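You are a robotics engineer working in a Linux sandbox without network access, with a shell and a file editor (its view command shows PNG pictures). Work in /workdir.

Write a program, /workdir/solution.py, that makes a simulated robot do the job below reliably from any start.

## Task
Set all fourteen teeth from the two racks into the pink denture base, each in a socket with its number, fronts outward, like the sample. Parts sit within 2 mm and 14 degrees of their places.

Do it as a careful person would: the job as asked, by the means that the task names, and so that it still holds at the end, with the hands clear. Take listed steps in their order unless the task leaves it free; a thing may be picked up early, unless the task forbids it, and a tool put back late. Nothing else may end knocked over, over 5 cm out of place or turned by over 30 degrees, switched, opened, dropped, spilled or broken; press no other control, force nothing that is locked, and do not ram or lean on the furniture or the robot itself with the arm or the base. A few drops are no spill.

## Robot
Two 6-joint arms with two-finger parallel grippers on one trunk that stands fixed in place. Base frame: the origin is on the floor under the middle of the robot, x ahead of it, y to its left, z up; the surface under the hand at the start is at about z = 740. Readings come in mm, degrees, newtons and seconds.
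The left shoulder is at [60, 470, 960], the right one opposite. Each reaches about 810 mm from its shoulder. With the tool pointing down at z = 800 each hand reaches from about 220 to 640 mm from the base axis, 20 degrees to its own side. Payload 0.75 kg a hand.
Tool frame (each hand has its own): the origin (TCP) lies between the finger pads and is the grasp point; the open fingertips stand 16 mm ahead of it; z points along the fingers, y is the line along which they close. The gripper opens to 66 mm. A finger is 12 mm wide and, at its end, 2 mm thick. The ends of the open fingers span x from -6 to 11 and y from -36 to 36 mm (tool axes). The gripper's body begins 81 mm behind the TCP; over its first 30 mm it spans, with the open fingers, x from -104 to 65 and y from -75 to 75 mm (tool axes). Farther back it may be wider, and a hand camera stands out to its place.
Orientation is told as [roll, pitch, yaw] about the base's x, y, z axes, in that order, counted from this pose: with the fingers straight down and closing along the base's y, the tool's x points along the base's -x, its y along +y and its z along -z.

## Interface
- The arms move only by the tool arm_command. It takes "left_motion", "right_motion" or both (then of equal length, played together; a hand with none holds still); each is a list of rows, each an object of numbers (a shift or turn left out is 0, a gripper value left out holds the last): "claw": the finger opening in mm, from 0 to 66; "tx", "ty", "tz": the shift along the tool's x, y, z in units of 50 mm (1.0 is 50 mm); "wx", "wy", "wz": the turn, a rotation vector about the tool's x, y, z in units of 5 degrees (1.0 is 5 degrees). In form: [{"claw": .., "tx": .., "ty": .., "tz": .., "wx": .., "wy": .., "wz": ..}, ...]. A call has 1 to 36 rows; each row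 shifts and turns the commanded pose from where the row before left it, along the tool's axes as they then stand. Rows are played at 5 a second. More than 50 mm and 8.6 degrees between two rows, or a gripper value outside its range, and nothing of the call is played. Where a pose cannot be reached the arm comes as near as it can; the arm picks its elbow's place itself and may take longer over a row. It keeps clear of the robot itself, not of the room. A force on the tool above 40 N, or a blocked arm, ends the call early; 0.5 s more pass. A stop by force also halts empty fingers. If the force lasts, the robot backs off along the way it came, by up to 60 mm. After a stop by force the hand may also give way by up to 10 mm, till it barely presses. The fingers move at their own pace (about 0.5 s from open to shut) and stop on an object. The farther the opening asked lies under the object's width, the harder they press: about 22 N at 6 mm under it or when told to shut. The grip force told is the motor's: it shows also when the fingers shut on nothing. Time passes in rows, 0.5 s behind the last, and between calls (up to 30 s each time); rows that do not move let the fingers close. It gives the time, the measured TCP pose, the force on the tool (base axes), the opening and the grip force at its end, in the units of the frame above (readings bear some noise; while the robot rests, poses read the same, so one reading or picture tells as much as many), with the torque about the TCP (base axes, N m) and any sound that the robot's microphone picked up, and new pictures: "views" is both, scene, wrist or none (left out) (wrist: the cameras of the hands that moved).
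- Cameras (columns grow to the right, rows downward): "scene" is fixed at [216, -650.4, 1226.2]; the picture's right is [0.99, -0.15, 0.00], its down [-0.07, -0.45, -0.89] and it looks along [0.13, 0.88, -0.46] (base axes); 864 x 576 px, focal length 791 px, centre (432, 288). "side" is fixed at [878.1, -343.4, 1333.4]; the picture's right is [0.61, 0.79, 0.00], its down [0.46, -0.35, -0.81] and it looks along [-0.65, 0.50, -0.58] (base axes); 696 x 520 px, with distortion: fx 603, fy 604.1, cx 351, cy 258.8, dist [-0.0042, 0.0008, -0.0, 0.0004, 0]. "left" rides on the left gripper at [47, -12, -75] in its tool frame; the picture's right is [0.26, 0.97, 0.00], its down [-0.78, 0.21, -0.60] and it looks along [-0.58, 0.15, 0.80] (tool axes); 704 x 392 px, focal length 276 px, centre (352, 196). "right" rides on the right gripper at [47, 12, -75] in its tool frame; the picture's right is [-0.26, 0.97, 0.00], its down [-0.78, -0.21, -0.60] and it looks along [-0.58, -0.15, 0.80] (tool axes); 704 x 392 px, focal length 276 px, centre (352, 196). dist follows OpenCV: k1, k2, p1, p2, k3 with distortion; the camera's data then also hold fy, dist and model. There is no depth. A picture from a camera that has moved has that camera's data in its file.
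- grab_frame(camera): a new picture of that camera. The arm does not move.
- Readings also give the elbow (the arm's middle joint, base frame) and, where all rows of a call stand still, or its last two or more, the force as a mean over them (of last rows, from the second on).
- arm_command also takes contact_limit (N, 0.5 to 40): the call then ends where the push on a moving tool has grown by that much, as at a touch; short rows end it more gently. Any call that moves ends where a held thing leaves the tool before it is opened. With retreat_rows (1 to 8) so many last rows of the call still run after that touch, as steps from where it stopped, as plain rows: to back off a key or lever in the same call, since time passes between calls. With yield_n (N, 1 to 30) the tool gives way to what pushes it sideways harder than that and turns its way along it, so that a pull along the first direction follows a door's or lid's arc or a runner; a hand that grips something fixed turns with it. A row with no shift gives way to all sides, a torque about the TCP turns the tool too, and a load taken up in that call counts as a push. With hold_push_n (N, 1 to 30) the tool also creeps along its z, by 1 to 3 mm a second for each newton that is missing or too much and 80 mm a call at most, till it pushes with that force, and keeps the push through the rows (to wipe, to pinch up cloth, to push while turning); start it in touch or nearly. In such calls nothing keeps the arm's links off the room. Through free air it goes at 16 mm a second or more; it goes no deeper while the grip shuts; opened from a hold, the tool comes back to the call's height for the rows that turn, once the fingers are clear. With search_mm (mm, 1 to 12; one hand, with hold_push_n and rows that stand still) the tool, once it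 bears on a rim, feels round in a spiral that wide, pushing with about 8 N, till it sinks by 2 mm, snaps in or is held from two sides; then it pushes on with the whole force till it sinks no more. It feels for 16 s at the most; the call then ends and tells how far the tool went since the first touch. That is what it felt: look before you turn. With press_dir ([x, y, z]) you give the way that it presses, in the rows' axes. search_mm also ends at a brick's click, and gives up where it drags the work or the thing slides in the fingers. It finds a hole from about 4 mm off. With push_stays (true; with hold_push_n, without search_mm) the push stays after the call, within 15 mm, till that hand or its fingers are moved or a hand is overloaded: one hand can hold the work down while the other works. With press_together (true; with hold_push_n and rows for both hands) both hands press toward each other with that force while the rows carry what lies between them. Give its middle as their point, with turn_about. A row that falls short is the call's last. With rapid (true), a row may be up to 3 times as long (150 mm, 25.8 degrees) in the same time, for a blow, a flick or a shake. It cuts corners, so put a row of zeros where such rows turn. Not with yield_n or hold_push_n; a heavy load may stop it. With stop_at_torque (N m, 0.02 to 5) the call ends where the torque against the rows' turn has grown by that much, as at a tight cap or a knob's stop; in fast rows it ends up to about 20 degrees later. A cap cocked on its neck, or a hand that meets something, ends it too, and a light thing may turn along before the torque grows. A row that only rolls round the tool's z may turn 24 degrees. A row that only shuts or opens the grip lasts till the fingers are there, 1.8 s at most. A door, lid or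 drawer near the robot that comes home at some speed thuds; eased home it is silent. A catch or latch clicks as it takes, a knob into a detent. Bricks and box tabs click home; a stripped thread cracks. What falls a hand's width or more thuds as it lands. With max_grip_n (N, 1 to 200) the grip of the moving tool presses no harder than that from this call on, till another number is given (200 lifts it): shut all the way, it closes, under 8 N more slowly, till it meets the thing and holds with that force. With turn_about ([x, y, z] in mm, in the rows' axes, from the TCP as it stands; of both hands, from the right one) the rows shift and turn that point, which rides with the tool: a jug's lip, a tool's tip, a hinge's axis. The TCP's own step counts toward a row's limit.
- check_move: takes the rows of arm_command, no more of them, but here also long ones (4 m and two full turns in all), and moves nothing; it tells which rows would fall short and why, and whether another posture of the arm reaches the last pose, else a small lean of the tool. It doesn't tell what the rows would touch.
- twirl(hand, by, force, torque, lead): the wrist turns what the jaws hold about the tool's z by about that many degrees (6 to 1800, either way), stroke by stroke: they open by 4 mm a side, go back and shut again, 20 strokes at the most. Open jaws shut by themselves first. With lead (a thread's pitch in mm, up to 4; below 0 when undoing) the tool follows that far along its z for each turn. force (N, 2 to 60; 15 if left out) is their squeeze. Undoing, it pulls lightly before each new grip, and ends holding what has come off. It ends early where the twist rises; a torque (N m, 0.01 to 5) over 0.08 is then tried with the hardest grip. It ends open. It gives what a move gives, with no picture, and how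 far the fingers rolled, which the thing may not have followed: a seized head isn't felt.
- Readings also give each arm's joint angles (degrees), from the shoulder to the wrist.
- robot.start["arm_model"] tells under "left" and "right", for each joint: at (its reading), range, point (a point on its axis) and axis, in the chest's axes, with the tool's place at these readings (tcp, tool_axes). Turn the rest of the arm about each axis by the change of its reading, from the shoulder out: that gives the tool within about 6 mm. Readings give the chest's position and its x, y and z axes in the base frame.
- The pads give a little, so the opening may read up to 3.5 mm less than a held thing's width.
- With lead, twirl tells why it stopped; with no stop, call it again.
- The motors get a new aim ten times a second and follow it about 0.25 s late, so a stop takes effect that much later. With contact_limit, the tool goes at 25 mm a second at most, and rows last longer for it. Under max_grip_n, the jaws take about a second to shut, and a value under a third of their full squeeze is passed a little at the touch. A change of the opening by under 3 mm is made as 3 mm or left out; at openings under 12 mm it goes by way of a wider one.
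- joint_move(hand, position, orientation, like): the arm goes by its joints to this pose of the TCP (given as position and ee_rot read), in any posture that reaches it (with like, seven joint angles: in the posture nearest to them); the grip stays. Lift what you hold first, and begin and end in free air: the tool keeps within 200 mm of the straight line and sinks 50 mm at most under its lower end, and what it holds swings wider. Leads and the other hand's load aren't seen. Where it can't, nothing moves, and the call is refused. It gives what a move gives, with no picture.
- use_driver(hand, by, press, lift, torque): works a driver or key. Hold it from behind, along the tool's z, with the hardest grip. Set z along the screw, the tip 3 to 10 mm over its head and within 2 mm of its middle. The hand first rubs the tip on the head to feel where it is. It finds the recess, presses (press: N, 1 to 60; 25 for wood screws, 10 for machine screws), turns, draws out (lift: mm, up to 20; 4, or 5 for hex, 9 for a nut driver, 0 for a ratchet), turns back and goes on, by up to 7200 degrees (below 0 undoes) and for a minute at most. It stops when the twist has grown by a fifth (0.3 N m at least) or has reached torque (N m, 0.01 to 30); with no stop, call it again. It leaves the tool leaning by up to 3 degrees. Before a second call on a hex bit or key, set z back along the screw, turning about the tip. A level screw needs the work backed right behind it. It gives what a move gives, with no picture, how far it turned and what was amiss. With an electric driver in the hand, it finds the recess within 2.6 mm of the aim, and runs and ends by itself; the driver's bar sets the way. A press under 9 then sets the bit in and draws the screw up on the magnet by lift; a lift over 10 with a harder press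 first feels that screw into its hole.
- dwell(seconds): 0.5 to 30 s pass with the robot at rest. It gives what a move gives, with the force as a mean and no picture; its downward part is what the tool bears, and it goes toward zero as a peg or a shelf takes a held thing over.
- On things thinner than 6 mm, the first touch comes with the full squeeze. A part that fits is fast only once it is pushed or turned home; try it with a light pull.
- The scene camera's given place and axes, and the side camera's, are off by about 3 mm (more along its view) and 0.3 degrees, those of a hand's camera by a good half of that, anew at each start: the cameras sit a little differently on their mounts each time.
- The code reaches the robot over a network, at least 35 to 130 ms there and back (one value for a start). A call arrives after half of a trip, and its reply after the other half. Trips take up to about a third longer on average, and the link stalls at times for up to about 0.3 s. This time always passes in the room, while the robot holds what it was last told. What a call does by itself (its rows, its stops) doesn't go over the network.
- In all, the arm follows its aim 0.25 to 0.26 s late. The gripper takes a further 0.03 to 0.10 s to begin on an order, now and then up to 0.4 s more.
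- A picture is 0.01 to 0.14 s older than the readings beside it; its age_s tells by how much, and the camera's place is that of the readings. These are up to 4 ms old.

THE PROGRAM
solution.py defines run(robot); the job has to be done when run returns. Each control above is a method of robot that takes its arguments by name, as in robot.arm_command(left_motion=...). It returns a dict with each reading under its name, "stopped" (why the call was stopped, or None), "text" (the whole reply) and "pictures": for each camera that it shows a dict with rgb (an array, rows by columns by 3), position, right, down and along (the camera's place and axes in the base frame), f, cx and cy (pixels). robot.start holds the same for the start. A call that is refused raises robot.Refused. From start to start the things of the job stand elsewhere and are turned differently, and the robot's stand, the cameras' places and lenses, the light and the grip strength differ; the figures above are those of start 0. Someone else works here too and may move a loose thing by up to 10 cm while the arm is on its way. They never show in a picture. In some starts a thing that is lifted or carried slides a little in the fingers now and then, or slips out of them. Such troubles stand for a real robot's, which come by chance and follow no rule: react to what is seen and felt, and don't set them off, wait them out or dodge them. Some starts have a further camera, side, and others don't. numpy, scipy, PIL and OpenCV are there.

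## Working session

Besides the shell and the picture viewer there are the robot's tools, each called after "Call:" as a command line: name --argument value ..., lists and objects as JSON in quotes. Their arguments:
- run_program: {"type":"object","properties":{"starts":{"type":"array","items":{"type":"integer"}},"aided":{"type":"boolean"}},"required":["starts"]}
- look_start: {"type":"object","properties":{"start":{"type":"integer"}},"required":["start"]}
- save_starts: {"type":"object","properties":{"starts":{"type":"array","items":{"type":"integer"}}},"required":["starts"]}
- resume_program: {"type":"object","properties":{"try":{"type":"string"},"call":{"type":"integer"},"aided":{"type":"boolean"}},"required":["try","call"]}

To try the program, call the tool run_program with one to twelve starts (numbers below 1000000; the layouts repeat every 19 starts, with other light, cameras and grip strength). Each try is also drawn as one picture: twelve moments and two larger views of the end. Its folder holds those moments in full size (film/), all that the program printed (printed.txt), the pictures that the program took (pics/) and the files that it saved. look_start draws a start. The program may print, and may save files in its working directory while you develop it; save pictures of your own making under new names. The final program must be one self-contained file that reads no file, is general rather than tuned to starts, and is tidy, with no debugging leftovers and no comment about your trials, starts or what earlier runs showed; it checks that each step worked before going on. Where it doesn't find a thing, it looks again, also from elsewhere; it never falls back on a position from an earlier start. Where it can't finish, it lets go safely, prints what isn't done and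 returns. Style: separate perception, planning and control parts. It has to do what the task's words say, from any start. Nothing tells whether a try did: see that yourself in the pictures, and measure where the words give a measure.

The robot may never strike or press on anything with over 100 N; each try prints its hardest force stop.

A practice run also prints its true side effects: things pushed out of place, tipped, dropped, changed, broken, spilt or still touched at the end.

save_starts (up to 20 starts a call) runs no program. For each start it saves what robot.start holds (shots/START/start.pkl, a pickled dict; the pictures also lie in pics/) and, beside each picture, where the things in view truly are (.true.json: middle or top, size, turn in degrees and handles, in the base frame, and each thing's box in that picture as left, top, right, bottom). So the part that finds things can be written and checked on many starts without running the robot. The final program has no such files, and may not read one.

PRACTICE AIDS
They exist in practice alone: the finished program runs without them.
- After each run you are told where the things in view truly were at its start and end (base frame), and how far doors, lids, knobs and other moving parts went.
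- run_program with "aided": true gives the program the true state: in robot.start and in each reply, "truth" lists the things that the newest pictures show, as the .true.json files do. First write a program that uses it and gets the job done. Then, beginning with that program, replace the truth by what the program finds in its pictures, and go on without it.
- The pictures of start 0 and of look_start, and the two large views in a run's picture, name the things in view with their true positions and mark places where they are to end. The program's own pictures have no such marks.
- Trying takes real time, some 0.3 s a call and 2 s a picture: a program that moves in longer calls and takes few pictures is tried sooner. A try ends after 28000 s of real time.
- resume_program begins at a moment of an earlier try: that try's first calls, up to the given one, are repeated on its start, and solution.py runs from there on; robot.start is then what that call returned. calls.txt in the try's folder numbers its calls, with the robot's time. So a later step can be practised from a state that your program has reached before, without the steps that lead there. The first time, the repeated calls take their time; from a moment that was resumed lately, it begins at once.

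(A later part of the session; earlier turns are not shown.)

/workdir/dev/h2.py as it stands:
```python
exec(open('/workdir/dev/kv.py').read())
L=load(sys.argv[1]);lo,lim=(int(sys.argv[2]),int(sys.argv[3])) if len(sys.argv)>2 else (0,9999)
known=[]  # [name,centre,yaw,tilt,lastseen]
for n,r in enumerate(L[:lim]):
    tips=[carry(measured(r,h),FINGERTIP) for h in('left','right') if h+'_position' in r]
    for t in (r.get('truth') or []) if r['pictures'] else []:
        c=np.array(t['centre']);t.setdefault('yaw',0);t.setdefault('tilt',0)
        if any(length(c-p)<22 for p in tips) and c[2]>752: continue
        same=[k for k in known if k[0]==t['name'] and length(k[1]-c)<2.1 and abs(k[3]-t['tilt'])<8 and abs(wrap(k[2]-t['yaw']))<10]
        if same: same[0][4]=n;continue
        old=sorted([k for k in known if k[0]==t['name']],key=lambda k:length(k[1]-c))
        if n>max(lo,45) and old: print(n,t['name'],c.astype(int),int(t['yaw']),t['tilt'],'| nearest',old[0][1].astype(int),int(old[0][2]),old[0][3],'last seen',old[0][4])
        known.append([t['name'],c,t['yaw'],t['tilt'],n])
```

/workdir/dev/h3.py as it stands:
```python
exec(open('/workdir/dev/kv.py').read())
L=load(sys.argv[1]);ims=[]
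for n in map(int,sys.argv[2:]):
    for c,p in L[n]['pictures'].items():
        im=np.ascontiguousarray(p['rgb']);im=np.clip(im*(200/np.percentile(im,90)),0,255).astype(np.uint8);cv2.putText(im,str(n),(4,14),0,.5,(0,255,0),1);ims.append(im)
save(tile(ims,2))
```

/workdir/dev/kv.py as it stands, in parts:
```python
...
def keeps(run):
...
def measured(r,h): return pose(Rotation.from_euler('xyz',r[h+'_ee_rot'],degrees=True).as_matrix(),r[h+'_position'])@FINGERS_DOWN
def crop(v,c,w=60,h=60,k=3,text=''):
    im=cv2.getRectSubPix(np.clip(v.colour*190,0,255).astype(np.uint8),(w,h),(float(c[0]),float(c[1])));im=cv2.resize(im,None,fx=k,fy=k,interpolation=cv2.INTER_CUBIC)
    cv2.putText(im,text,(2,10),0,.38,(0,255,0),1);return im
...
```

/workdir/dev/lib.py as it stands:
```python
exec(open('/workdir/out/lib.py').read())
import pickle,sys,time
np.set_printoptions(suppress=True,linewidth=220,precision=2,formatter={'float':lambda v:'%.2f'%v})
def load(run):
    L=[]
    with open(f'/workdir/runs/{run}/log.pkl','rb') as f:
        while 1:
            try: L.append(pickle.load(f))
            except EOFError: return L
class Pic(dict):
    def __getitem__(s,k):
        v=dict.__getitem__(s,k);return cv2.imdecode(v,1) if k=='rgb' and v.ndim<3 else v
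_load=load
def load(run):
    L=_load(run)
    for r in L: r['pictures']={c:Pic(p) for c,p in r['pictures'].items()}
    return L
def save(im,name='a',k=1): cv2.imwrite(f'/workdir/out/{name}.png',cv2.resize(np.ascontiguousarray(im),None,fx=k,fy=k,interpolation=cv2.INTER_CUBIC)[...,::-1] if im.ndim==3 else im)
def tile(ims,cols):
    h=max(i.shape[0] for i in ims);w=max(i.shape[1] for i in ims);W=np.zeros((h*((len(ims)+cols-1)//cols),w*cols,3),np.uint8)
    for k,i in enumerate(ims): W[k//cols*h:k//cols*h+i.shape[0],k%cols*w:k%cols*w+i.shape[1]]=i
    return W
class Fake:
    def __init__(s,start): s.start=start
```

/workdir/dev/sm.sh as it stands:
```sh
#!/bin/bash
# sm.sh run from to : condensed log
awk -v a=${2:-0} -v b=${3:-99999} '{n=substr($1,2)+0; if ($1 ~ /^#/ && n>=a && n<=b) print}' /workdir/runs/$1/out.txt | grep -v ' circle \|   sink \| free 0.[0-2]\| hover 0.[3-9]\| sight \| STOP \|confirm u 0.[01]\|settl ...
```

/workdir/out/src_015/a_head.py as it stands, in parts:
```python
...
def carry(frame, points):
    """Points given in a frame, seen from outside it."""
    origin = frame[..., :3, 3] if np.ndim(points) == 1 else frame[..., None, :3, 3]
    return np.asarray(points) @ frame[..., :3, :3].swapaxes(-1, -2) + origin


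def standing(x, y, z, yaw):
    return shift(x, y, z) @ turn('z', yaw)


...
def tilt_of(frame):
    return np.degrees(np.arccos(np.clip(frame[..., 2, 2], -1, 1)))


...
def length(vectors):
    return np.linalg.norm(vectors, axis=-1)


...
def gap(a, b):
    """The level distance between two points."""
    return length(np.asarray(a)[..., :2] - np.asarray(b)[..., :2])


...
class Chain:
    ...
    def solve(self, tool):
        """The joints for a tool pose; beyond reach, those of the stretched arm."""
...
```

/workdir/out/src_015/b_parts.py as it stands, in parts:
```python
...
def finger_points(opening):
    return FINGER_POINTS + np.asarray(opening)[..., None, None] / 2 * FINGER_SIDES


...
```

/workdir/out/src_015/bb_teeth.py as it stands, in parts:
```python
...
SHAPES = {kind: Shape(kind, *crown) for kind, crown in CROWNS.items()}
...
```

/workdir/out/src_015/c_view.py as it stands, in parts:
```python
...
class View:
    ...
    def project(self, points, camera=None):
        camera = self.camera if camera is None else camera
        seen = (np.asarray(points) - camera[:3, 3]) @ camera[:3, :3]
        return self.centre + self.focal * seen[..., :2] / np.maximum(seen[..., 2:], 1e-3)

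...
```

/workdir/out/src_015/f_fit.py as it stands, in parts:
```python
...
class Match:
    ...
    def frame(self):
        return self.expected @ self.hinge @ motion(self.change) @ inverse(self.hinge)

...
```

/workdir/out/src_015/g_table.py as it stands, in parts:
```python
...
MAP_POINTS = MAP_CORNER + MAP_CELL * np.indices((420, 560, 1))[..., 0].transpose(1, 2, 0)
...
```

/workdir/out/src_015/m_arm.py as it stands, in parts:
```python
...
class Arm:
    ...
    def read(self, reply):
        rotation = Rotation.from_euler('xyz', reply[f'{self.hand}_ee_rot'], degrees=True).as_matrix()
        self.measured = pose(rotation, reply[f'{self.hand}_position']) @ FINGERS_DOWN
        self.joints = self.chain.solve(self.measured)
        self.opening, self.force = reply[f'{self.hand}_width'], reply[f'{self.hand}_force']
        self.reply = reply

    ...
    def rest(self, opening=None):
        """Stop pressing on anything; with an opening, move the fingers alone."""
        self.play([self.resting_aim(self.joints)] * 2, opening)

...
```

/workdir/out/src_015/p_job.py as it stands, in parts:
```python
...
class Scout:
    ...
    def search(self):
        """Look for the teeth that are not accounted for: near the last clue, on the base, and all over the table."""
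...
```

```bash
cd /workdir; export OMP_NUM_THREADS=1; W=200 dev/sm.sh 015_start12 125 146; python3 dev/h3.py 015_start12 133 134 137 138 139 140
```

```text
#127 letting go [0.7 0.8 -4.9]
#132 seats 2 2 right 2 [('2 right', '0.64')]
#132 inspected | lateral d[-2.8 3.5 -0.1] yaw -20 tilt 0
#132 ----- central [542.5 220.9 742.4] for 1 left left lean -104 skew 15  w 7.2
#138 settled [0.9 -1.2 2.6]
#140 gripped 0.0 4.1 6.0
#140 TROUBLE the fingers did not close properly on the central
#144 search [544.4 217.4 742.7] ['central']
```

View /workdir/out/a.png

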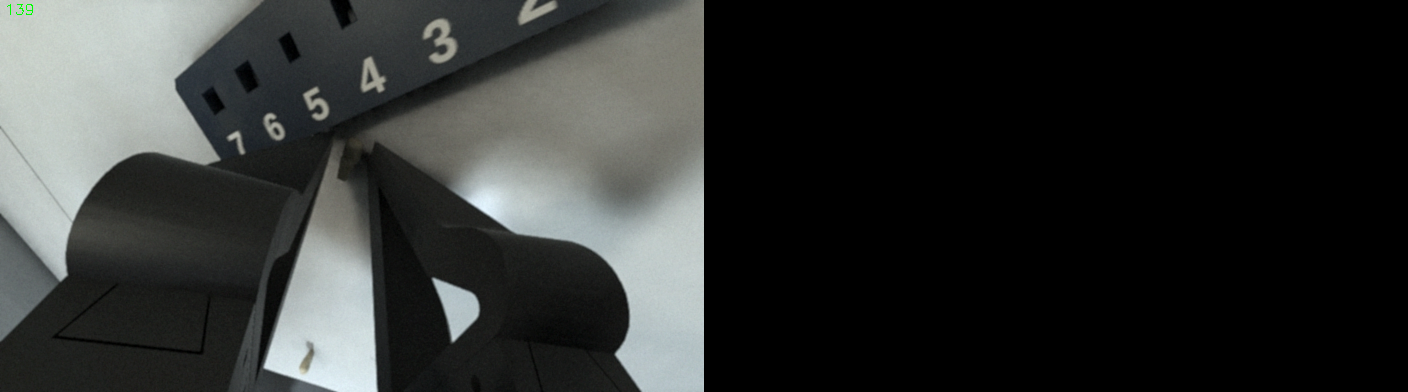

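```bash
cd /workdir; cat dev/h3.py dev/wrap.py dev/kv.py; grep -n "confirm\|central" runs/015_start12/out.txt | head -40 | cut -c1-220; python3 dev/h2.py 015_start12 130 150
```

```text
exec(open('/workdir/dev/kv.py').read())
L=load(sys.argv[1]);ims=[]
for n in map(int,sys.argv[2:]):
    for c,p in L[n]['pictures'].items():
        im=np.ascontiguousarray(p['rgb']);im=np.clip(im*(200/np.percentile(im,90)),0,255).astype(np.uint8);cv2.putText(im,str(n),(4,14),0,.5,(0,255,0),1);ims.append(im)
save(tile(ims,2))


# ---- development wrapper
import pickle as _pk, sys as _sys, time as _time, traceback as _tb, resource as _rs
np.set_printoptions(suppress=True,linewidth=220,precision=2,formatter={'float':lambda v:'%.1f'%v})
CAP=2400
class _Log:
    def __init__(s,r):
        s.r=r;s.start=r.start;s.Refused=r.Refused;s.f=open('log.pkl','wb');s.k=open('keep.pkl','wb');s.n=0;s.t=0;s.truth=[];s.put('start',{},r.start)
    def put(s,name,kw,rep):
        d={k:v for k,v in rep.items()};d['pictures']={c:dict(p,rgb=cv2.imencode('.png',np.asarray(p['rgb']))[1]) for c,p in (rep.get('pictures') or {}).items()};d['call']=name;d['kw']=kw
        for p in (rep.get('pictures') or {}).values(): p['n']=s.n
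        s.t=rep.get('time',s.t)
        if rep.get('truth'): s.truth=rep['truth']
        _pk.dump(d,s.f);s.f.flush()
        if rep.get('stopped') or 'reach' in rep.get('text','') or 'sound' in rep.get('text',''): print('#%d'%s.n,'STOP',rep.get('stopped'),[l for l in rep['text'].split('\n') if 'reach' in l or 'sound' in l],flush=True)
    def __getattr__(s,name):
        def call(**kw):
            if s.t>CAP: raise RuntimeError('time cap')
            rep=getattr(s.r,name)(**kw);s.n+=1;s.put(name,kw,rep);return rep
        return call
_run=run;_vi=View.__init__
def _init(s,p,*a): _vi(s,p,*a);s.n=p.get('n')
View.__init__=_init
_TR=[]
def note(*a):
    if a[0]=='TROUBLE':
        _TR.append(1)
        if len(_TR)>10: print(*a);raise RuntimeError('too many troubles')
    print('#%d t%.0f'%(_R.n,_R.t),*a,flush=True)
def true_of(p,rel=False):
    T=[t for t in _R.truth if t['name'] in SHAPES]
    if not T: return ''
    t=min(T,key=lambda t:length(t['centre']-p));return '| TRUE %s d%s yaw %.0f tilt %.0f'%(t['name'][:7],np.array(t['centre'])-p,t['yaw'],t['tilt'])
def keep(tag,**kw):
    if 'views' in kw: kw['views']=[dict(n=v.n,hand='left' if v.calibration.chain.shoulder[1]>0 else 'right',joints=v.joints,opening=v.opening,cal=(v.calibration.values,v.calibration.nominal_mount)) for v in kw['views']]
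    if kw.get('tooth') is not None: m=kw['tooth'];kw['tooth']=dict(vars(m),shape=m.shape.kind)
    _pk.dump(dict(tag=tag,n=_R.n,truth=_R.truth,**kw),_R.k);_R.k.flush()
def run(robot):
    global _R
    old=_sys.stdout;_sys.stdout=open('out.txt','w');t0=_time.time();c0=_time.process_time();_R=_Log(robot)
    try: _run(_R)
    except Exception: print(_tb.format_exc())
    finally:
        print('wall %.0f cpu %.0f mem %.0f'%(_time.time()-t0,_time.process_time()-c0,_rs.getrusage(0).ru_maxrss/1000));_sys.stdout.close();_sys.stdout=old;print(''.join(open('out.txt').readlines()[-3:])[-300:])
exec(open('/workdir/dev/lib.py').read())
def keeps(run):
    L=load(run);st=L[0];K=[]
    with open(f'/workdir/runs/{run}/keep.pkl','rb') as f:
        while 1:
            try: K.append(pickle.load(f))
            except EOFError: break
    ch={h:Chain(st['arm_model'][h],np.array(st['chest position'])) for h in('left','right')}
    class LV:
        def __init__(s,d): s.d=d
        def __call__(s):
            d=s.d;c=Calibration(ch[d['hand']],d['cal'][1]);c.values=d['cal'][0];v=View(L[d['n']]['pictures'][d['hand']],c,d['joints'],d['opening']);v.n=d['n'];return v
    for k in K:
        k['v']=[LV(d) for d in k.get('views',[])]
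        if k.get('tooth'): k['m']=Match(**dict(k['tooth'],shape=SHAPES[k['tooth']['shape']]))
    return L,K,ch
def measured(r,h): return pose(Rotation.from_euler('xyz',r[h+'_ee_rot'],degrees=True).as_matrix(),r[h+'_position'])@FINGERS_DOWN
def crop(v,c,w=60,h=60,k=3,text=''):
    im=cv2.getRectSubPix(np.clip(v.colour*190,0,255).astype(np.uint8),(w,h),(float(c[0]),float(c[1])));im=cv2.resize(im,None,fx=k,fy=k,interpolation=cv2.INTER_CUBIC)
    cv2.putText(im,text,(2,10),0,.38,(0,255,0),1);return im
def rgb(im): return np.clip(im@np.linalg.inv(Patches.CHANNELS)*190,0,255).astype(np.uint8)
def picture(P,m,k=3,text=''):
    cast=P.cast(m.shape,m.frame,m.offsets);terms=P.draw(m.shape,m.frame,cast);light,tint,mis,_,_=P.illuminate(terms);t,r=P.layers(terms,light);D=t*tint+r;out=[]
    for i,v in enumerate(P.views):
        a=cv2.resize(rgb(P.image[i]),None,fx=k,fy=k,interpolation=cv2.INTER_CUBIC);b=cv2.resize(rgb(D[i]*P.usable[i][...,None]),None,fx=k,fy=k,interpolation=cv2.INTER_CUBIC)
        c=cv2.resize(terms[i,...,0],None,fx=k,fy=k,interpolation=cv2.INTER_CUBIC)>.5;e=c&~(cv2.erode(c.astype(np.uint8),np.ones((3,3)))>0);o=a.copy();o[e]=(0,255,255)
        out.append(np.hstack([o,b]))
    im=np.hstack(out);cv2.putText(im,text,(2,10),0,.38,(0,255,0),1);return im
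31:#83 t281 examined central incisor [606.2 102.5 749.1] yaw -24 tilt 0 3 u 0.12 lead 1.53 dz -1.1 | TRUE central d[-4.2 2.5 -0.1] yaw -25 tilt 0
32:#86 t294 examined central incisor [542.5 220.9 742.4] yaw -114 tilt 105 3 u 0.15 lead 1.43 dz -6.4 | TRUE central d[-5.5 2.1 0.6] yaw -118 tilt 108
35:#90 t320 confirm u 0.18 [-0.0 -0.5 0.0 0.0 0.0 0.1]
37:#93 t323 confirm u 0.20 [0.4 0.2 0.0 0.0 0.0 0.4]
47:#107 t357 confirm u 0.08 [1.1 -0.2 0.0 0.0 0.0 -3.4]
49:#113 t364 confirm u 0.10 [0.1 0.1 0.0 0.0 0.0 -3.0]
66:#132 t391 ----- central incisor [542.5 220.9 742.4] for 1 left left lean -104 skew 15  w 7.2
67:#136 t404 confirm u 0.16 [-1.3 -0.6 -0.0 0.0 0.0 1.1]
71:#139 t406 confirm u 0.10 [-1.0 0.3 -0.0 0.0 0.0 -0.8]
73:#140 t408 TROUBLE the fingers did not close properly on the central incisor
74:Recovering: the fingers did not close properly on the central incisor.
75:#144 t415 search [544.4 217.4 742.7] ['central incisor']
81:#153 t440 STRAY central incisor [540.8 31.6 788.6] yaw 56 tilt 81 u 0.24 lead 1.04 | TRUE lateral d[-39.8 -38.6 16.4] yaw -20 tilt 0
83:#157 t480 confirm u 0.09 [0.1 0.1 0.0 0.0 0.0 0.5]
85:#169 t494 confirm u 0.10 [0.5 0.3 0.0 0.0 0.0 2.4]
106:#190 t529 search [513.5 11.1 804.5] ['central incisor']
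107:#200 t557 examined central incisor [569.8 201.6 750.2] yaw -151 tilt 0 3 u 0.51 lead 1.02 dz 3.6 | TRUE central d[32.2 -96.6 -1.2] yaw -25 tilt 0
113:#205 t582 STRAY central incisor [531.2 44.8 789.9] yaw -132 tilt 75 u 0.29 lead 1.01 | TRUE premola d[-8.2 -50.8 15.1] yaw 19 tilt 0
115:#209 t620 confirm u 0.16 [0.1 0.1 0.0 0.0 0.0 -1.2]
117:#218 t630 confirm u 0.16 [-0.2 -0.2 0.0 0.0 0.0 -0.7]
128:#232 t662 confirm u 0.11 [0.5 1.1 0.0 0.0 0.0 -0.6]
130:#235 t665 confirm u 0.07 [-0.1 -0.4 -0.0 0.0 0.0 0.8]
148:#265 t713 confirm u 0.07 [-0.0 -0.3 0.0 0.0 0.0 1.7]
150:#276 t725 confirm u 0.06 [-0.3 0.3 0.0 0.0 0.0 1.2]
168:#297 t761 confirm u 0.21 [0.0 -0.4 0.0 0.0 0.0 1.8]
170:#302 t766 confirm u 0.10 [-0.1 -0.5 0.0 0.0 0.0 -0.7]
189:#325 t807 confirm u 0.09 [-0.5 -0.1 -0.0 0.0 0.0 1.7]
191:#330 t812 confirm u 0.09 [-1.3 0.2 0.0 0.0 0.0 0.7]
210:#360 t858 confirm u 0.09 [-0.4 0.7 0.0 0.0 0.0 -1.7]
212:#366 t864 confirm u 0.09 [-0.1 0.2 0.0 0.0 0.0 -0.0]
234:#388 t909 confirm u 0.09 [-0.1 0.4 -0.0 0.0 0.0 0.9]
236:#400 t923 confirm u 0.14 [-0.1 -0.3 0.0 0.0 0.0 0.9]
253:#425 t964 confirm u 0.07 [-0.2 0.0 0.0 0.0 0.0 -0.2]
255:#432 t971 confirm u 0.08 [-0.2 -0.2 0.0 0.0 0.0 0.2]
275:#453 t1010 confirm u 0.09 [0.4 0.1 0.0 0.0 0.0 -1.6]
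277:#456 t1013 confirm u 0.14 [-0.4 -0.4 -0.0 0.0 0.0 0.2]
299:#481 t1059 confirm u 0.10 [0.1 -0.1 0.0 0.0 0.0 -1.5]
301:#489 t1068 confirm u 0.09 [0.1 0.3 0.0 0.0 0.0 -0.5]
318:#510 t1098 ----- central incisor [605.4 102.0 748.4] for 1 right left lean 28 skew 0 rolling w 5.5
319:#514 t1108 confirm u 0.12 [0.6 -0.1 0.0 0.0 0.0 0.7]
131 lateral incisor [501  -7 805] -20 0 | nearest [501  -7 808] -17 1 last seen 128
145 central incisor [492 556 743] 76 113 | nearest [537 223 743] -118 108 last seen 139
```

```bash
cd /workdir; export OMP_NUM_THREADS=1; ls runs | tail -25 | tr '\n' ' '; cat dev/h6.py; cat dev/rp.py | head -30; cat > dev/m1.py <<'E'
exec(open('/workdir/dev/kv.py').read())
import re,glob
for run in sorted(glob.glob('/workdir/runs/01[3-9]*'))+sorted(glob.glob('/workdir/runs/02*')):
    run=run.split('/')[-1];T=open(f'/workdir/runs/{run}/out.txt').read().split('\n');idx=[i for i,l in enumerate(T) if '-----' in l and abs(float(re.search(r'lean (-?\d+)',l)[1]))>46]
    if not idx: continue
    L,K,ch=keeps(run)
    for i in idx:
        hand=re.search(r'(left|right) lean',T[i])[1];rest=[]
        for l in T[i+1:i+30]:
            if '-----' in l: break
            rest.append(l)
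        s=[l for l in rest if 'settled' in l]
        if not s: print(run,T[i][:100],'no settle');continue
        n=int(s[0].split()[0][1:]);k=[k for k in K if k['tag']=='confirm' and k['n']<=n+1][-1];v=k['v'][0]();c=v.calibration
        tool=c.tool(ch[hand].solve(measured(L[n],hand)));w=L[n][hand+'_width'];low=carry(tool,finger_points(w))[:,2].min()
        m=k['m'];tl=carry(m.frame,m.shape.surface)[:,2].min()
        g=[l for l in rest if 'gripped' in l or 'TROUBLE' in l or 'in hand' in l][:2]
        print(run,n,m.shape.kind[:7],hand,'tilt %.0f x-up %.2f'%(tilt_of(m.frame),m.frame[2,0]),'slope %.0f cant %.0f'%(np.degrees(np.arcsin(tool[2,0])),np.degrees(np.arcsin(tool[2,1]))),'low %.1f toothlow %.1f'%(low,tl),'F',L[n][hand+'_force'][2],[x.split(' ',2)[2][:60] for x in g])
E
python3 dev/m1.py
```

```text
010_start14 011_start0 011_start14 012_start0 012_start12 012_start14 012_start9 013_start1 013_start12 013_start2 013_start4 013_start6 013_start7 014_start10 014_start11 014_start17 014_start3 014_start5 014_start9 015_start10 015_start12 015_start13 015_start3 015_start8 015_start9 exec(open('/workdir/dev/kv.py').read())
L,K,ch=keeps(sys.argv[1]);a,b=map(int,sys.argv[2:4]);cal={}
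for k in K:
    for d in k.get('views',[]):
        if k['n']<=b or d['hand'] not in cal: c=Calibration(ch[d['hand']],d['cal'][1]);c.values=d['cal'][0];cal[d['hand']]=c
for n in range(a,b+1):
    r=L[n];h='left' if 'left_motion' in r['kw'] else 'right' if 'right_motion' in r['kw'] else None
    if not h: print(n,r['call']);continue
    rows=r['kw'][h+'_motion'];j=ch[h].solve(measured(r,h));T=cal[h].tool(j);low=carry(T,finger_points(r[h+'_width']))[:,2].min();body=carry(T,BODY_POINTS)[:,2].min()
    print(n,h[0],len(rows),'mm',np.array([50*length([x['tx'],x['ty'],x['tz']]) for x in rows[:4]]).round(1),rows[0].get('claw',''),'tip',carry(T,FINGERTIP).round(1),'low %.1f body %.0f w %.1f'%(low,body,r[h+'_width']),'F',np.array(r[h+'_force']).round(),(r['stopped'] or '')[60:80])
exec(open('/workdir/dev/kv.py').read())
class Replay:
    Refused=KeyError
    def __init__(s,L): s.L=L;s.start=L[0];s.n=0
    def __getattr__(s,name):
        def call(**kw):
            s.n+=1;assert s.L[s.n]['call']==name,(s.n,name,s.L[s.n]['call']);return s.L[s.n]
        return call
def replay(run):
    L=load(run);R=Replay(L);arms=[Arm(R,h) for h in('left','right')]
    for a in arms: a.jump(np.zeros(6))
    ev,seen=look_round(arms);return L,R,arms,ev,seen
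013_start12 124 canine left tilt 82 x-up -0.23 slope -30 cant 0 low 743.1 toothlow 739.6 F 4.9 ['in hand u 0.07 [-0.4 0.5 -0.0 2.2 -1.1 2.9] tip [-0.5 -0.0 -']
013_start12 #537 t1380 ----- lateral incisor [422.8 -157.8 742.2] for 2 left right lean 95 skew 5 rolling w 5.9 no settle
013_start2 442 premola left tilt 84 x-up 0.04 slope 30 cant 0 low 798.8 toothlow 795.2 F 7.5 ['TROUBLE the fingers could not be brought round the premolar']
013_start2 454 premola left tilt 84 x-up 0.04 slope -36 cant -0 low 797.9 toothlow 795.2 F 9.1 ['in hand u 0.21 [-0.3 0.8 -0.1 8.5 -4.9 1.3] tip [-1.0 -0.8 -']
013_start4 114 molar left tilt 88 x-up -0.98 slope -36 cant -0 low 741.0 toothlow 739.4 F 11.2 ['in hand u 0.21 [-0.3 0.1 -0.1 6.6 -1.4 8.9] tip [-0.3 -1.4 -', 'in hand u 0.08 [-0.2 -0.0 0.1 -1.1 4.2 3.2] tip [0.3 -0.0 0.']
014_start11 856 premola right tilt 82 x-up -0.99 slope -12 cant 0 low 741.3 toothlow 740.1 F 7.8 ['gripped 6.9 7.0 7.0', 'in hand u 0.06 [0.1 -0.2 0.3 -0.5 3.2 0.6] tip [-0.1 -0.2 -0']
014_start11 937 premola left tilt 101 x-up -0.98 slope 30 cant -0 low 807.0 toothlow 806.6 F 2.5 ['gripped 6.9 7.0 7.0', 'in hand u 0.36 [-0.6 -0.1 0.1 22.7 -14.1 3.8] tip [-1.9 0.2 ']
014_start11 1041 lateral left tilt 92 x-up -0.99 slope 41 cant -1 low 806.7 toothlow 805.6 F 6.4 ['TROUBLE the lateral incisor is no longer where it was']
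014_start11 1082 lateral left tilt 69 x-up 0.77 slope 21 cant 0 low 804.1 toothlow 803.8 F 2.6 ['gripped 14.1 4.8 4.8', 'TROUBLE the fingers did not close properly on the lateral in']
014_start11 1131 premola left tilt 84 x-up -0.99 slope -22 cant -1 low 741.3 toothlow 740.3 F 8.3 ['gripped 6.9 7.0 7.0', 'in hand u 0.07 [-0.4 0.3 -0.0 2.1 2.1 -1.2] tip [-0.2 0.1 0.']
014_start9 91 molar left tilt 81 x-up -0.99 slope -29 cant 1 low 739.9 toothlow 739.9 F 6.5 ['gripped 8.8 8.6 8.6', 'in hand u 0.17 [-0.0 -0.2 -0.1 -0.1 -0.3 1.4] tip [0.0 -0.3 ']
014_start9 586 premola left tilt 81 x-up -0.99 slope -0 cant -0 low 740.3 toothlow 739.9 F 7.9 ['gripped 7.0 7.0 7.0', 'in hand u 0.09 [0.1 0.0 0.1 1.7 0.4 -0.4] tip [0.1 0.1 0.1] ']
015_start12 138 central left tilt 105 x-up -0.11 slope 0 cant -22 low 741.8 toothlow 739.7 F 7.8 ['gripped 0.0 4.1 6.0', 'TROUBLE the fingers did not close properly on the central in']
015_start13 572 central right tilt 83 x-up 0.98 slope 11 cant -0 low 741.9 toothlow 740.7 F 7.5 ['gripped 4.8 4.7 4.7', 'in hand u 0.06 [0.2 0.2 -0.0 -5.4 -2.8 7.2] tip [0.2 -1.0 -0']
015_start9 106 molar left tilt 81 x-up -0.99 slope -30 cant 0 low 740.2 toothlow 740.5 F 6.4 ['gripped 8.8 8.6 8.6', 'in hand u 0.20 [-0.1 -0.3 -0.2 2.3 0.9 1.3] tip [0.1 -0.7 -0']
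015_start9 561 molar left tilt 83 x-up -0.98 slope -30 cant -0 low 740.2 toothlow 739.6 F 7.8 ['gripped 8.8 8.8 8.8', 'in hand u 0.17 [-0.3 0.1 0.1 3.6 -3.4 7.2] tip [-0.5 -1.0 -0']
015_start9 603 molar left tilt 84 x-up -0.99 slope 35 cant 0 low 741.4 toothlow 739.9 F 12.4 ['gripped 8.8 8.7 8.7', 'in hand u 0.13 [-0.0 0.1 0.5 -4.0 6.0 3.2] tip [0.5 0.8 -0.2']
```

```bash
cd /workdir; export OMP_NUM_THREADS=1; cat src/f_fit.py | sed -n 195,347p; cat src/g_table.py; cat > dev/m2.py <<'E'
exec(open('/workdir/dev/kv.py').read())
L,K,ch=keeps('015_start12');b=[k for k in K if k['tag']=='bench'][0]
k=[k for k in K if k['tag']=='confirm' and k['n']==139][0];m=k['m'];v=k['v'][0]()
print([ (t['name'],np.round(t['centre']),t.get('yaw'),t.get('size')) for t in k['truth'] if 'rack' in t['name'] or 'central' in t['name']])
c=m.middle;S=12;im=np.full((80*S//2*2,80*S//2*2,3),255,np.uint8)
def px(p): return (int((p[0]-c[0]+40)*S),int((40-(p[1]-c[1]))*S))
for p in MAP_POINTS[b['racks']&(gap(MAP_POINTS,c)<55)]: cv2.circle(im,px(p),4,(0,0,200),-1)
for p in carry(m.frame,m.shape.surface): cv2.circle(im,px(p),1,(200,160,0),-1)
for p in carry(v.tool,finger_points(v.opening)):
    if p[2]<756: cv2.circle(im,px(p),3,(0,160,0),-1)
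t=[t for t in k['truth'] if t['name']=='central incisor'];t=min(t,key=lambda t:length(t['centre']-c));off=np.array(t['centre'])-c
for t in k['truth']:
    if 'rack' in t['name']:
        q=carry(standing(*(np.array(t['centre'])-off),t['yaw']),np.array([[-75,-20,0],[75,-20,0],[75,20,0],[-75,20,0]]));cv2.polylines(im,[np.array([px(p) for p in q])],True,(200,0,0),2)
z=crop(v,v.project(c),120,120,8)
save(np.hstack([im,z]))
E
python3 dev/m2.py
```

```text
        count, root, start = len(self.views), self.weights * np.sqrt(trust), drawing(0)
        steps = np.diag([0.1] * 3 + [1.0] * 3)[free]
        columns = np.stack([(drawing(step) - start) * root / float(step.sum()) for step in steps], -1)
        columns = columns.reshape(count, self.area, 3, -1)
        basis = basis * root[..., 0].reshape(count, -1, 1)
        across = basis.swapaxes(1, 2)
        columns[:, :, 0] -= basis @ np.linalg.solve(across @ basis + self.STIFFNESS, across @ columns[:, :, 0])
        return columns.reshape(count, -1, len(free))

    def refine(self, match, rounds=6):
        """Improve a match."""
        count, free = len(self.views), np.flatnonzero(match.spread)
        scales = np.r_[np.take(match.spread, free), np.full(2 * count, self.slack)]
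        x = np.r_[match.change[free], np.zeros(2 * count) if match.offsets is None else match.offsets.ravel()] / scales
        best = None
        for remaining in range(rounds, -1, -1):
            change, offsets = np.split(x * scales, [len(free)])
            match = replace(match, change=change @ np.eye(6)[free], offsets=offsets.reshape(-1, 2))
            cast = self.cast(match.shape, match.frame, match.offsets)
            light, tint, misfit, trust, basis = self.illuminate(self.draw(match.shape, match.frame, cast))
            match.cost = float(4 * np.log1p(misfit ** 2 / 4).sum() + self.DOUBT * x @ x)
            gain = np.inf if best is None else best.cost - match.cost
            best = match if gain > 0 else best
            if not remaining or abs(gain) < 0.001 * match.cost:
                return best
            slopes = self.slopes(match, free, cast, light, tint, trust, basis)
            jacobian = np.zeros((count, slopes.shape[1], len(x)), np.float32)
            jacobian[..., :len(free)] = slopes
            for index, view in enumerate(self.views):
                across = (match.expected @ match.hinge)[:3, :3].T @ view.camera[:3, :2] / view.scale_at(match.middle)
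                jacobian[index, :, len(free) + 2 * index:][:, :2] = slopes[index, :, :3] @ across
            jacobian = jacobian.reshape(-1, len(x)) * scales
            x = x - 1.2 * np.linalg.solve(jacobian.T @ jacobian + self.DOUBT * np.eye(len(x)),
                                          jacobian.T @ (misfit * np.sqrt(trust)).ravel() + self.DOUBT * x)

    def contest(self, matches, likeness=12):
        """Refine rival matches, dropping the poor and the duplicate ones; the best comes first."""
        for rounds, survivors in ((1, 20), (2, 10), (4, 6), (6, 6)):
            ranked = sorted((self.refine(match, rounds) for match in matches), key=lambda match: match.score)
            matches = []
            for match in ranked:
                if len(matches) < survivors and not any(match.resembles(other, likeness) for other in matches):
                    matches.append(match)
            self.separate(self.outline([match for match in matches[:2] if match.cost < 1.5 * matches[0].cost]))
        return matches

    def unexplained(self, match):
        """The cost of a match as a share of the cost of there being no tooth."""
        return match.cost / (4 * np.log1p(((self.background - self.image) * self.weights) ** 2 / 4).sum())


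def hull(frame, margin=0.0):
    """Points that enclose any tooth in a pose."""
    ring = [carry(turn('z', yaw), (5.5 + margin, 0, 0)) for yaw in range(0, 360, 45)]
    return carry(frame, [point + z * UP for point in ring for z in (-1 - margin, 18 + margin)])


def upright(shape, foot, yaw):
    """The guess that a tooth stands, on the table if its foot is low enough."""
    if foot[2] > TABLE_Z + 7:
        return Match(shape, standing(*foot, yaw), shift(0, 0, 8), (2, 2, 2, 15, 15, 40))
    return Match(shape, standing(*foot[:2], TABLE_Z, yaw), shift(0, 0, 8), (2, 2, 0.9, 0, 0, 40),
                 np.eye(6)[2] * np.clip(foot[2] - TABLE_Z, -3, 3))


def lying(shape, place, direction, roll=0, tilt=82):
    """The guess that a tooth lies with its crown in some direction, on the table if the place is low enough."""
    frame = standing(*place, direction) @ turn('y', tilt) @ turn('z', roll) @ shift(0, 0, -10)
    drop = carry(frame, shape.surface)[:, 2].min() - TABLE_Z
    spread = (0.7, 2, 2, 25, 5, 15) if drop < 8 else (2, 2, 2, 25, 15, 25)
    return Match(shape, shift(0, 0, -drop * (drop < 8)) @ frame, standing(0, 0, 10, -roll), spread)


def lying_guesses(shape, place, direction):
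    """On each of its four faces; an incisor can also rest on the hollow of its back."""
    attitudes = [(roll, 82) for roll in range(0, shape.period, 90)] + [(270, 110)] * ('incisor' in shape.kind)
    return [lying(shape, place, direction + way, *attitude) for attitude in attitudes for way in (0, 180)]


def match_standing(views, place, handicaps, surroundings):
    patches = Patches(views, hull(shift(*place - 10 * UP), 4), surroundings)
    matches = patches.contest([upright(SHAPES['premolar'], place - (SPOT_Z - TABLE_Z) * UP, 0)])
    if patches.unexplained(matches[0]) < HOPELESS:
        rough = matches[0]
        patches = Patches(views, hull(rough.frame, 1), surroundings)
        patches.separate(patches.outline([rough]))
        matches = patches.contest([replace(upright(SHAPES[kind], rough.frame[:3, 3], yaw), handicap=handicap)
                                   for kind, handicap in handicaps.items() for yaw in range(0, SHAPES[kind].period, 30)])
    return matches, patches.unexplained(matches[0])


def match_lying(views, place, handicaps, surroundings):
    """The shadow under a lying tooth makes its kind less sure, so handicaps count twice."""
    patches = Patches(views, hull(shift(*place - 8 * UP), 6), surroundings)
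    matches = patches.contest([lying(SHAPES['premolar'], place, direction) for direction in range(0, 360, 30)])
    if patches.unexplained(matches[0]) < HOPELESS:
        middle, direction = carry(matches[0].frame, (0, 0, 10)), heading(matches[0].frame[:3, 2])
        matches = patches.contest([replace(guess, handicap=handicap ** 2) for kind, handicap in handicaps.items()
                                   for guess in lying_guesses(SHAPES[kind], middle, direction)])
    return matches, patches.unexplained(matches[0])


def recognise(views, place, handicaps, surroundings):
    """The likeliest way in which a tooth stands or lies near a place, and how much that leaves unexplained.

    handicaps gives the kinds to try, each with a factor on its cost.
    """
    results = []
    for matcher in (match_standing, match_lying)[::1 if abs(place[2] - SPOT_Z) < 3 else -1]:
        results.append(matcher(views, place, handicaps, surroundings))
        if results[-1][1] < 0.2:
            break
    (best, *others), unexplained = min(results, key=lambda result: result[1])
    lead = min((other.score / best.score for other in others if not other.resembles(best, 35)), default=np.inf)
    return replace(best, lead=lead), unexplained


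def look_again(view, tooth, surroundings):
    """A tooth's pose as one view shows it, if it has only shifted a little; and how well that fits."""
    patches = Patches([view], hull(tooth.frame, 3), surroundings, slack=0.01)
    match = Match(tooth.shape, tooth.frame, inverse(tooth.frame) @ shift(*tooth.middle), (2, 2, 0.01, 0, 0, 2))
    for _ in range(2):
        match = patches.refine(match)
        patches.separate(patches.outline([match]))
    return match, patches.unexplained(match)


def fit_in_hand(view, shape, expected, spread):
    """The pose of a held tooth in the tool's frame, and how well that fits.

    spread is told about the grip: across the camera's line of sight, from finger to finger, and along it.
    """
    patches = Patches([view.from_frame(view.tool)], hull(expected, 1.5 + spread[0]), slack=0.05)
    sight = turn('y', heading((FINGERTIP - view.calibration.mount[:3, 3])[[2, 0]]))
    guess = Match(shape, expected, inverse(expected) @ shift(*GRIP_POINT) @ sight, spread)
    starts = [replace(guess, change=np.r_[0, 0, 0, 1.2 * np.multiply(way, spread[3:5]), 0])
              for way in ((0, 0), (1, 0), (-1, 0), (0, 1), (0, -1))]
    patches.separate(np.any([patches.cover(shape, start.frame) for start in starts], axis=0))
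    match = patches.contest(starts, 4)[0]
    return match, patches.unexplained(match)


def find_in_hand(view, shape, expected, doubt):
    """Like fit_in_hand, for a tooth that is tilted by some degrees of doubt unless it is clearly seen to have slid."""
    firm = fit_in_hand(view, shape, expected, (0.7, 0.3, 0.25, doubt, doubt, 4))
    if firm[1] > 0.11:
        slid = fit_in_hand(view, shape, expected, (2, 0.35, 1, 8, 12, 6))
        note('slid?', 'u %.2f %.2f' % (firm[1], slid[1]), slid[0].change)  #DEV
        return slid if slid[1] < 0.62 * firm[1] else firm
    return firm


# ======================================================================================
# Perception: what stands on the table
# ======================================================================================

MAP_CELL = 2.0
MAP_CORNER = np.array([60.0, -560.0, TABLE_Z])
MAP_POINTS = MAP_CORNER + MAP_CELL * np.indices((420, 560, 1))[..., 0].transpose(1, 2, 0)


def map_cells(points):
    cells = np.clip((points[..., :2] - MAP_CORNER[:2]) / MAP_CELL + 0.5, 0, np.subtract(MAP_POINTS.shape[:2], 1))
    return tuple(np.moveaxis(cells.astype(int), -1, 0))


def shade_map(views):
    """How bright each of MAP_POINTS is in most views, as a share of the table round it; 0 if unseen."""
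    layers = []
    for view in views:
        seen = view.shows(MAP_POINTS) & (gap(MAP_POINTS, view.camera[:3, 3]) < 330)
        grey = sample(view.colour.min(2), view.project(MAP_POINTS)) * seen
        table = cv2.morphologyEx(cv2.medianBlur(grey, 5), cv2.MORPH_CLOSE, np.ones((61, 61), np.uint8))
        layers.append(np.where(seen, grey / np.maximum(table, 0.6), np.inf))
        view.forget()
    middle = np.isfinite(layers).sum(0, keepdims=True) // 2
    return np.nan_to_num(np.take_along_axis(np.sort(layers, axis=0), middle, 0)[0], posinf=0).astype(np.float32)


def map_table(views):
    """Masks over MAP_POINTS of the racks, and of all else that does not look like bare table."""
    shade = closed(shade_map(views), 1)
    racks = np.zeros(shade.shape, np.uint8)
    for outline in cv2.findContours(opened(closed(shade < 0.55, 3), 6), cv2.RETR_LIST, cv2.CHAIN_APPROX_SIMPLE)[0]:
        width, span = np.sort(cv2.minAreaRect(outline)[1]) * MAP_CELL
        if 35 < width < 68 and 130 < span < 200:
            cv2.fillConvexPoly(racks, cv2.convexHull(outline), 1)
    return racks > 0, closed(opened((shade < 0.86) & (grown(racks, 6) == 0), 3), 12) > 0


[('central incisor', array([537.00, 223.00, 743.00]), -118.0, [7.0, 6.0, 17.0]), ('central incisor', array([602.00, 105.00, 749.00]), -25.0, [7.0, 6.0, 17.0]), ('tooth rack', array([577.00, 209.00, 746.00]), -75.0, [150.0, 40.0, 13.0])]
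```

View /workdir/out/a.png

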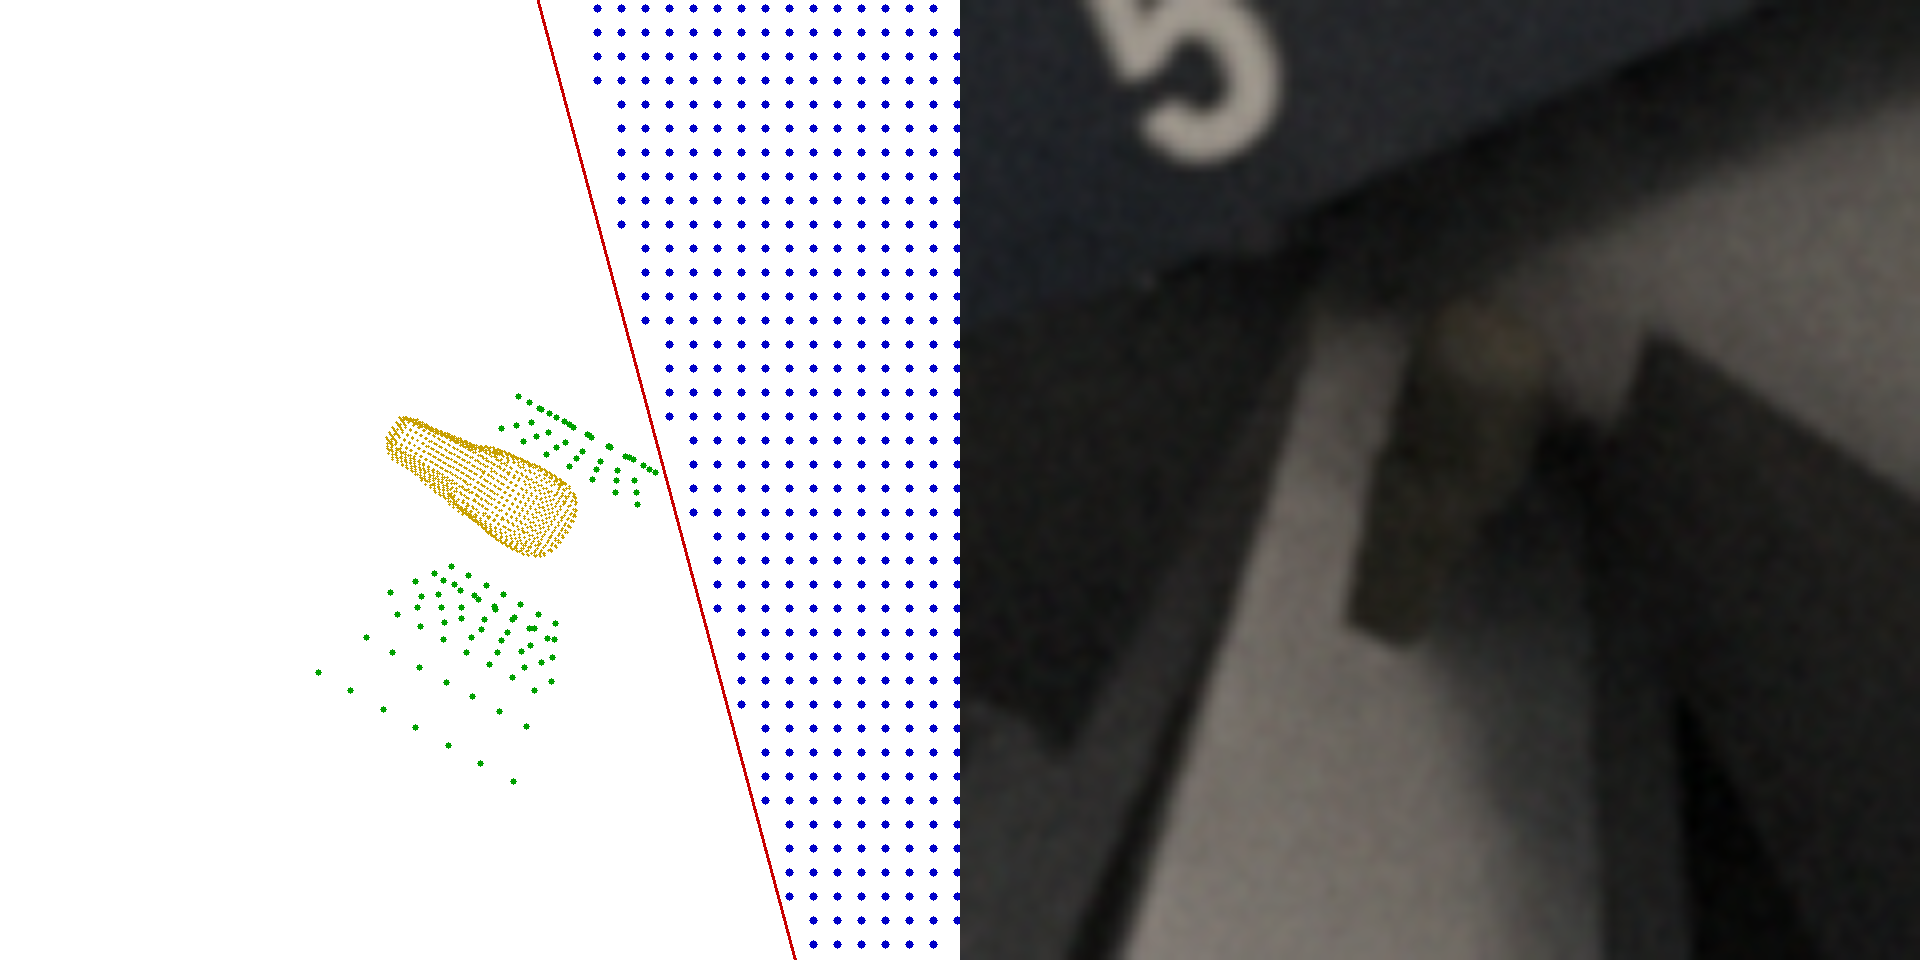

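```bash
cd /workdir; export OMP_NUM_THREADS=1; W=200 dev/sm.sh 015_start3 168 232; cat src/f_seat.py; cat > dev/m3.py <<'E'
exec(open('/workdir/dev/kv.py').read())
L=load(sys.argv[1]);c=np.array(eval(sys.argv[2]));last=None
for n,r in enumerate(L):
    for t in r.get('truth') or []:
        if t['name'] in SHAPES and gap(t['centre'],c)<3.5 and t['centre'][2]>790:
            s=(tuple(t['centre']),t['yaw'],t['tilt'])
            if s!=last: print(n,t);last=s
E
tail -30 runs/015_start3/printed.txt | cut -c1-300; ls runs/015_start3
```

```text
#171 examined lateral [387.7 -1.0 747.7] yaw -135 tilt 0 3 u 0.08 lead 2.10 dz -1.2 | lateral d[0.3 5.0 0.3] yaw -133 tilt 0
#171 ----- premolar [594.1 22.1 747.8] for 4 left left lean 44 skew 0  w 5.9
#177 settled [-0.2 -0.5 -0.7]
#179 gripped 4.5 4.7 4.7
#180 in hand u 0.07 [0.6 0.2 -0.0 -0.2 1.1 3.8] tip [0.7 0.9 0.1] w 4.5 tilt 4 | premola d[-0.7 6.2 -0.3] yaw -110 tilt 3
#181 in hand u 0.06 [-0.0 0.2 -0.1 0.5 0.7 -0.7] tip [0.1 -0.0 -0.2] w 4.5 tilt 46 | premola d[-1.9 5.9 0.5] yaw 23 tilt 44
#191 sunk [0.8 -0.3 4.2] -> [1.9 1.5 -1.9] room 7.4 7.3 4.5
#204 sunk [1.0 -0.3 3.6] -> [1.1 1.4 -1.7] room 7.4 7.3 4.5
#211 sunk [1.3 -0.6 5.1] -> [1.3 0.7 -2.1] room 7.4 7.3 4.5
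#219 sunk [1.1 -1.0 4.6] -> [1.5 2.2 -3.7] room 7.4 7.3 4.2
#221 letting go [0.5 -0.7 -4.0]
#226 seats 2 4 left 2 []
#226 inspected | premola d[-5.2 4.4 1.9] yaw -76 tilt 97
#226 ----- premolar [378.1 -45.2 747.8] for 4 right left lean 8 skew 0  w 5.9
# ======================================================================================
# Perception: the teeth in the base
# ======================================================================================

def crowns_in(sockets, base=np.eye(4)):
    return [(SEATED_SHAPES[socket.kind], base @ socket.seat) for socket in sockets]


def crown_share(views, socket, filled):
    """How much ivory most of some views, in the base's frame, show where a socket's crown would be."""
    shares, others = [], crowns_in(other for other in filled if other is not socket)
    for view in views:
        core = morphed(cv2.MORPH_ERODE, silhouettes(view, crowns_in([socket])), 2) > grown(silhouettes(view, others), 1)
        core &= ~view.finger_mask
        red, green, _ = view.colour[core].T + 0.04
        if core.sum() >= 15:
            shares.append(np.mean(view.yellowness[core] - 0.2 * np.log(red / green) > 0.035))
    return sorted(shares)[len(shares) // 3] if shares else np.nan


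def crown_rise(view, socket, filled):
    """How far above its place a view, in the base's frame, shows the top of a crown; None if it cannot tell."""
    shape, teeth = SHAPES[socket.kind], seated_teeth(filled)
    spots, faces, rays = crown_outline(shape, socket.seat, view.camera[:3, 3], 12, 0.15)
    top = ((faces * unit(UP - rays * rays[:, 2:])).sum(1) > 0.6) & (rays[:, 2] > -0.9)
    top &= view.shows(spots) & view.shows(spots + 3 * UP)
    top[top] = ~(blocked(teeth, (spots + faces)[top], rays[top]) | blocked(teeth, (spots + faces)[top], -rays[top]))
    if top.sum() < 4:
        return None
    rises = np.arange(-3.5, 6.1, 0.25)
    pixels = view.project(spots[top][:, None] + rises[:, None] * UP)
    red, green, blue = (np.log(sample(layer, pixels) + 0.05).mean(0) for layer in np.moveaxis(view.colour, -1, 0))
    profile = np.stack([green / 4, green - blue, (red - green) / 2], -1)
    return rises[length(ndimage.gaussian_filter1d(profile, 2, axis=0, order=1, mode='nearest')).argmax()]


def seat_votes(views, socket, filled):
    """How much some views, in the base's frame, speak for a crown being right down in its socket."""
    rises = [crown_rise(view, socket, filled) for view in views]
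    return sum(1 if -1 <= rise <= 2.5 else -1.5 for rise in rises if rise is not None)


def unseated_tooth(views, socket, filled):
    """The match of a socket's tooth if some views, in the base's frame, clearly show it out of its seat."""
    others = Surroundings(crowns_in(other for other in filled if other is not socket), np.eye(4))
    patches = Patches(views, hull(shift(0, 0, 4) @ socket.seat, 2), others, slack=1.5)
    seated = Match(SHAPES[socket.kind], shift(0, 0, 0.5) @ socket.seat, shift(*CROWN), (0.5, 0.5, 0.6, 3, 3, 3))
    raised = [replace(seated, expected=shift(0, 0, rise) @ socket.seat, spread=(1.5, 1.5, 1.5, 12, 12, 20), handicap=1.25)
              for rise in (3.5, 6.5)]
    best = patches.contest([seated, *raised], 0)[0]
    note('seat fit', socket.name, carry(best.frame, CROWN) - carry(socket.seat, CROWN), 'u %.2f' % patches.unexplained(best))  #DEV
    return best if not socket.holds(best.frame) and patches.unexplained(best) < 0.4 else None


def stray_spots(view, filled, on_plate):
    """The pixels at the middles of ivory things on the base, other than its seated teeth; the view is in its frame.

    The plate round the gum is nearly the colour of a tooth, so spots on it mean little.
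    """
    ring = carry(turn('z', np.arange(0, 360, 5)), (BASE_RADIUS - 5, 0, -PALATE_DEPTH))
    rounds = (GUM_LINE[:, None] + carry(turn('z', np.arange(0, 360, 45)), (GUM_WIDTH / 2 - 1.5, 0, -1))).reshape(-1, 3)
    outline = np.vstack([ring, ring + 14 * UP] if on_plate else [rounds, rounds - 7 * UP])
    within = np.zeros(view.rgb.shape[:2], np.uint8)
    cv2.fillConvexPoly(within, cv2.convexHull(view.project(outline).astype(np.int32)), 1)
    if not on_plate:
        within &= closed(view.pink, round(7 * view.scale_at(np.zeros(3))))
    plate = np.median(sample(view.yellowness, view.project(ring[view.shows(ring)])))
    red, green, _ = np.moveaxis(cv2.GaussianBlur(view.colour, (0, 0), 0.8), -1, 0)
    ivory = (view.yellowness > max(plate, 0.06) + 0.03) & (green > 0.17) & (red < 1.25 * green) & ~view.finger_mask
    ivory &= within > grown(silhouettes(view, crowns_in(filled)), 2)
    return blobs(opened(ivory, 2), 12 * view.scale_at(np.zeros(3)) ** 2)[0]


def find_strays(views, filled, on_plate=False):
    """Where some views, in the base's frame, show teeth on the base that are not seated."""
    sightings, places = [(view, stray_spots(view, filled, on_plate)) for view in views], []
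    for view, pixels in sightings:
        for guess in view.on_level(pixels, 0):
            place, _ = locate_spot(sightings, guess)
            if place is not None and abs(place[2]) < 16 and all(length(place - other) > 8 for other in places):
                places.append(place)
    return places


#660 t1277 inspected | TRUE central d[-2.5 5.1 0.9] yaw 1 tilt 0
All fourteen teeth are set.
wall 1593 cpu 182 mem 318

calls.txt
film
film.png
keep.pkl
log.pkl
out.txt
pics
printed.txt
solution.py
```

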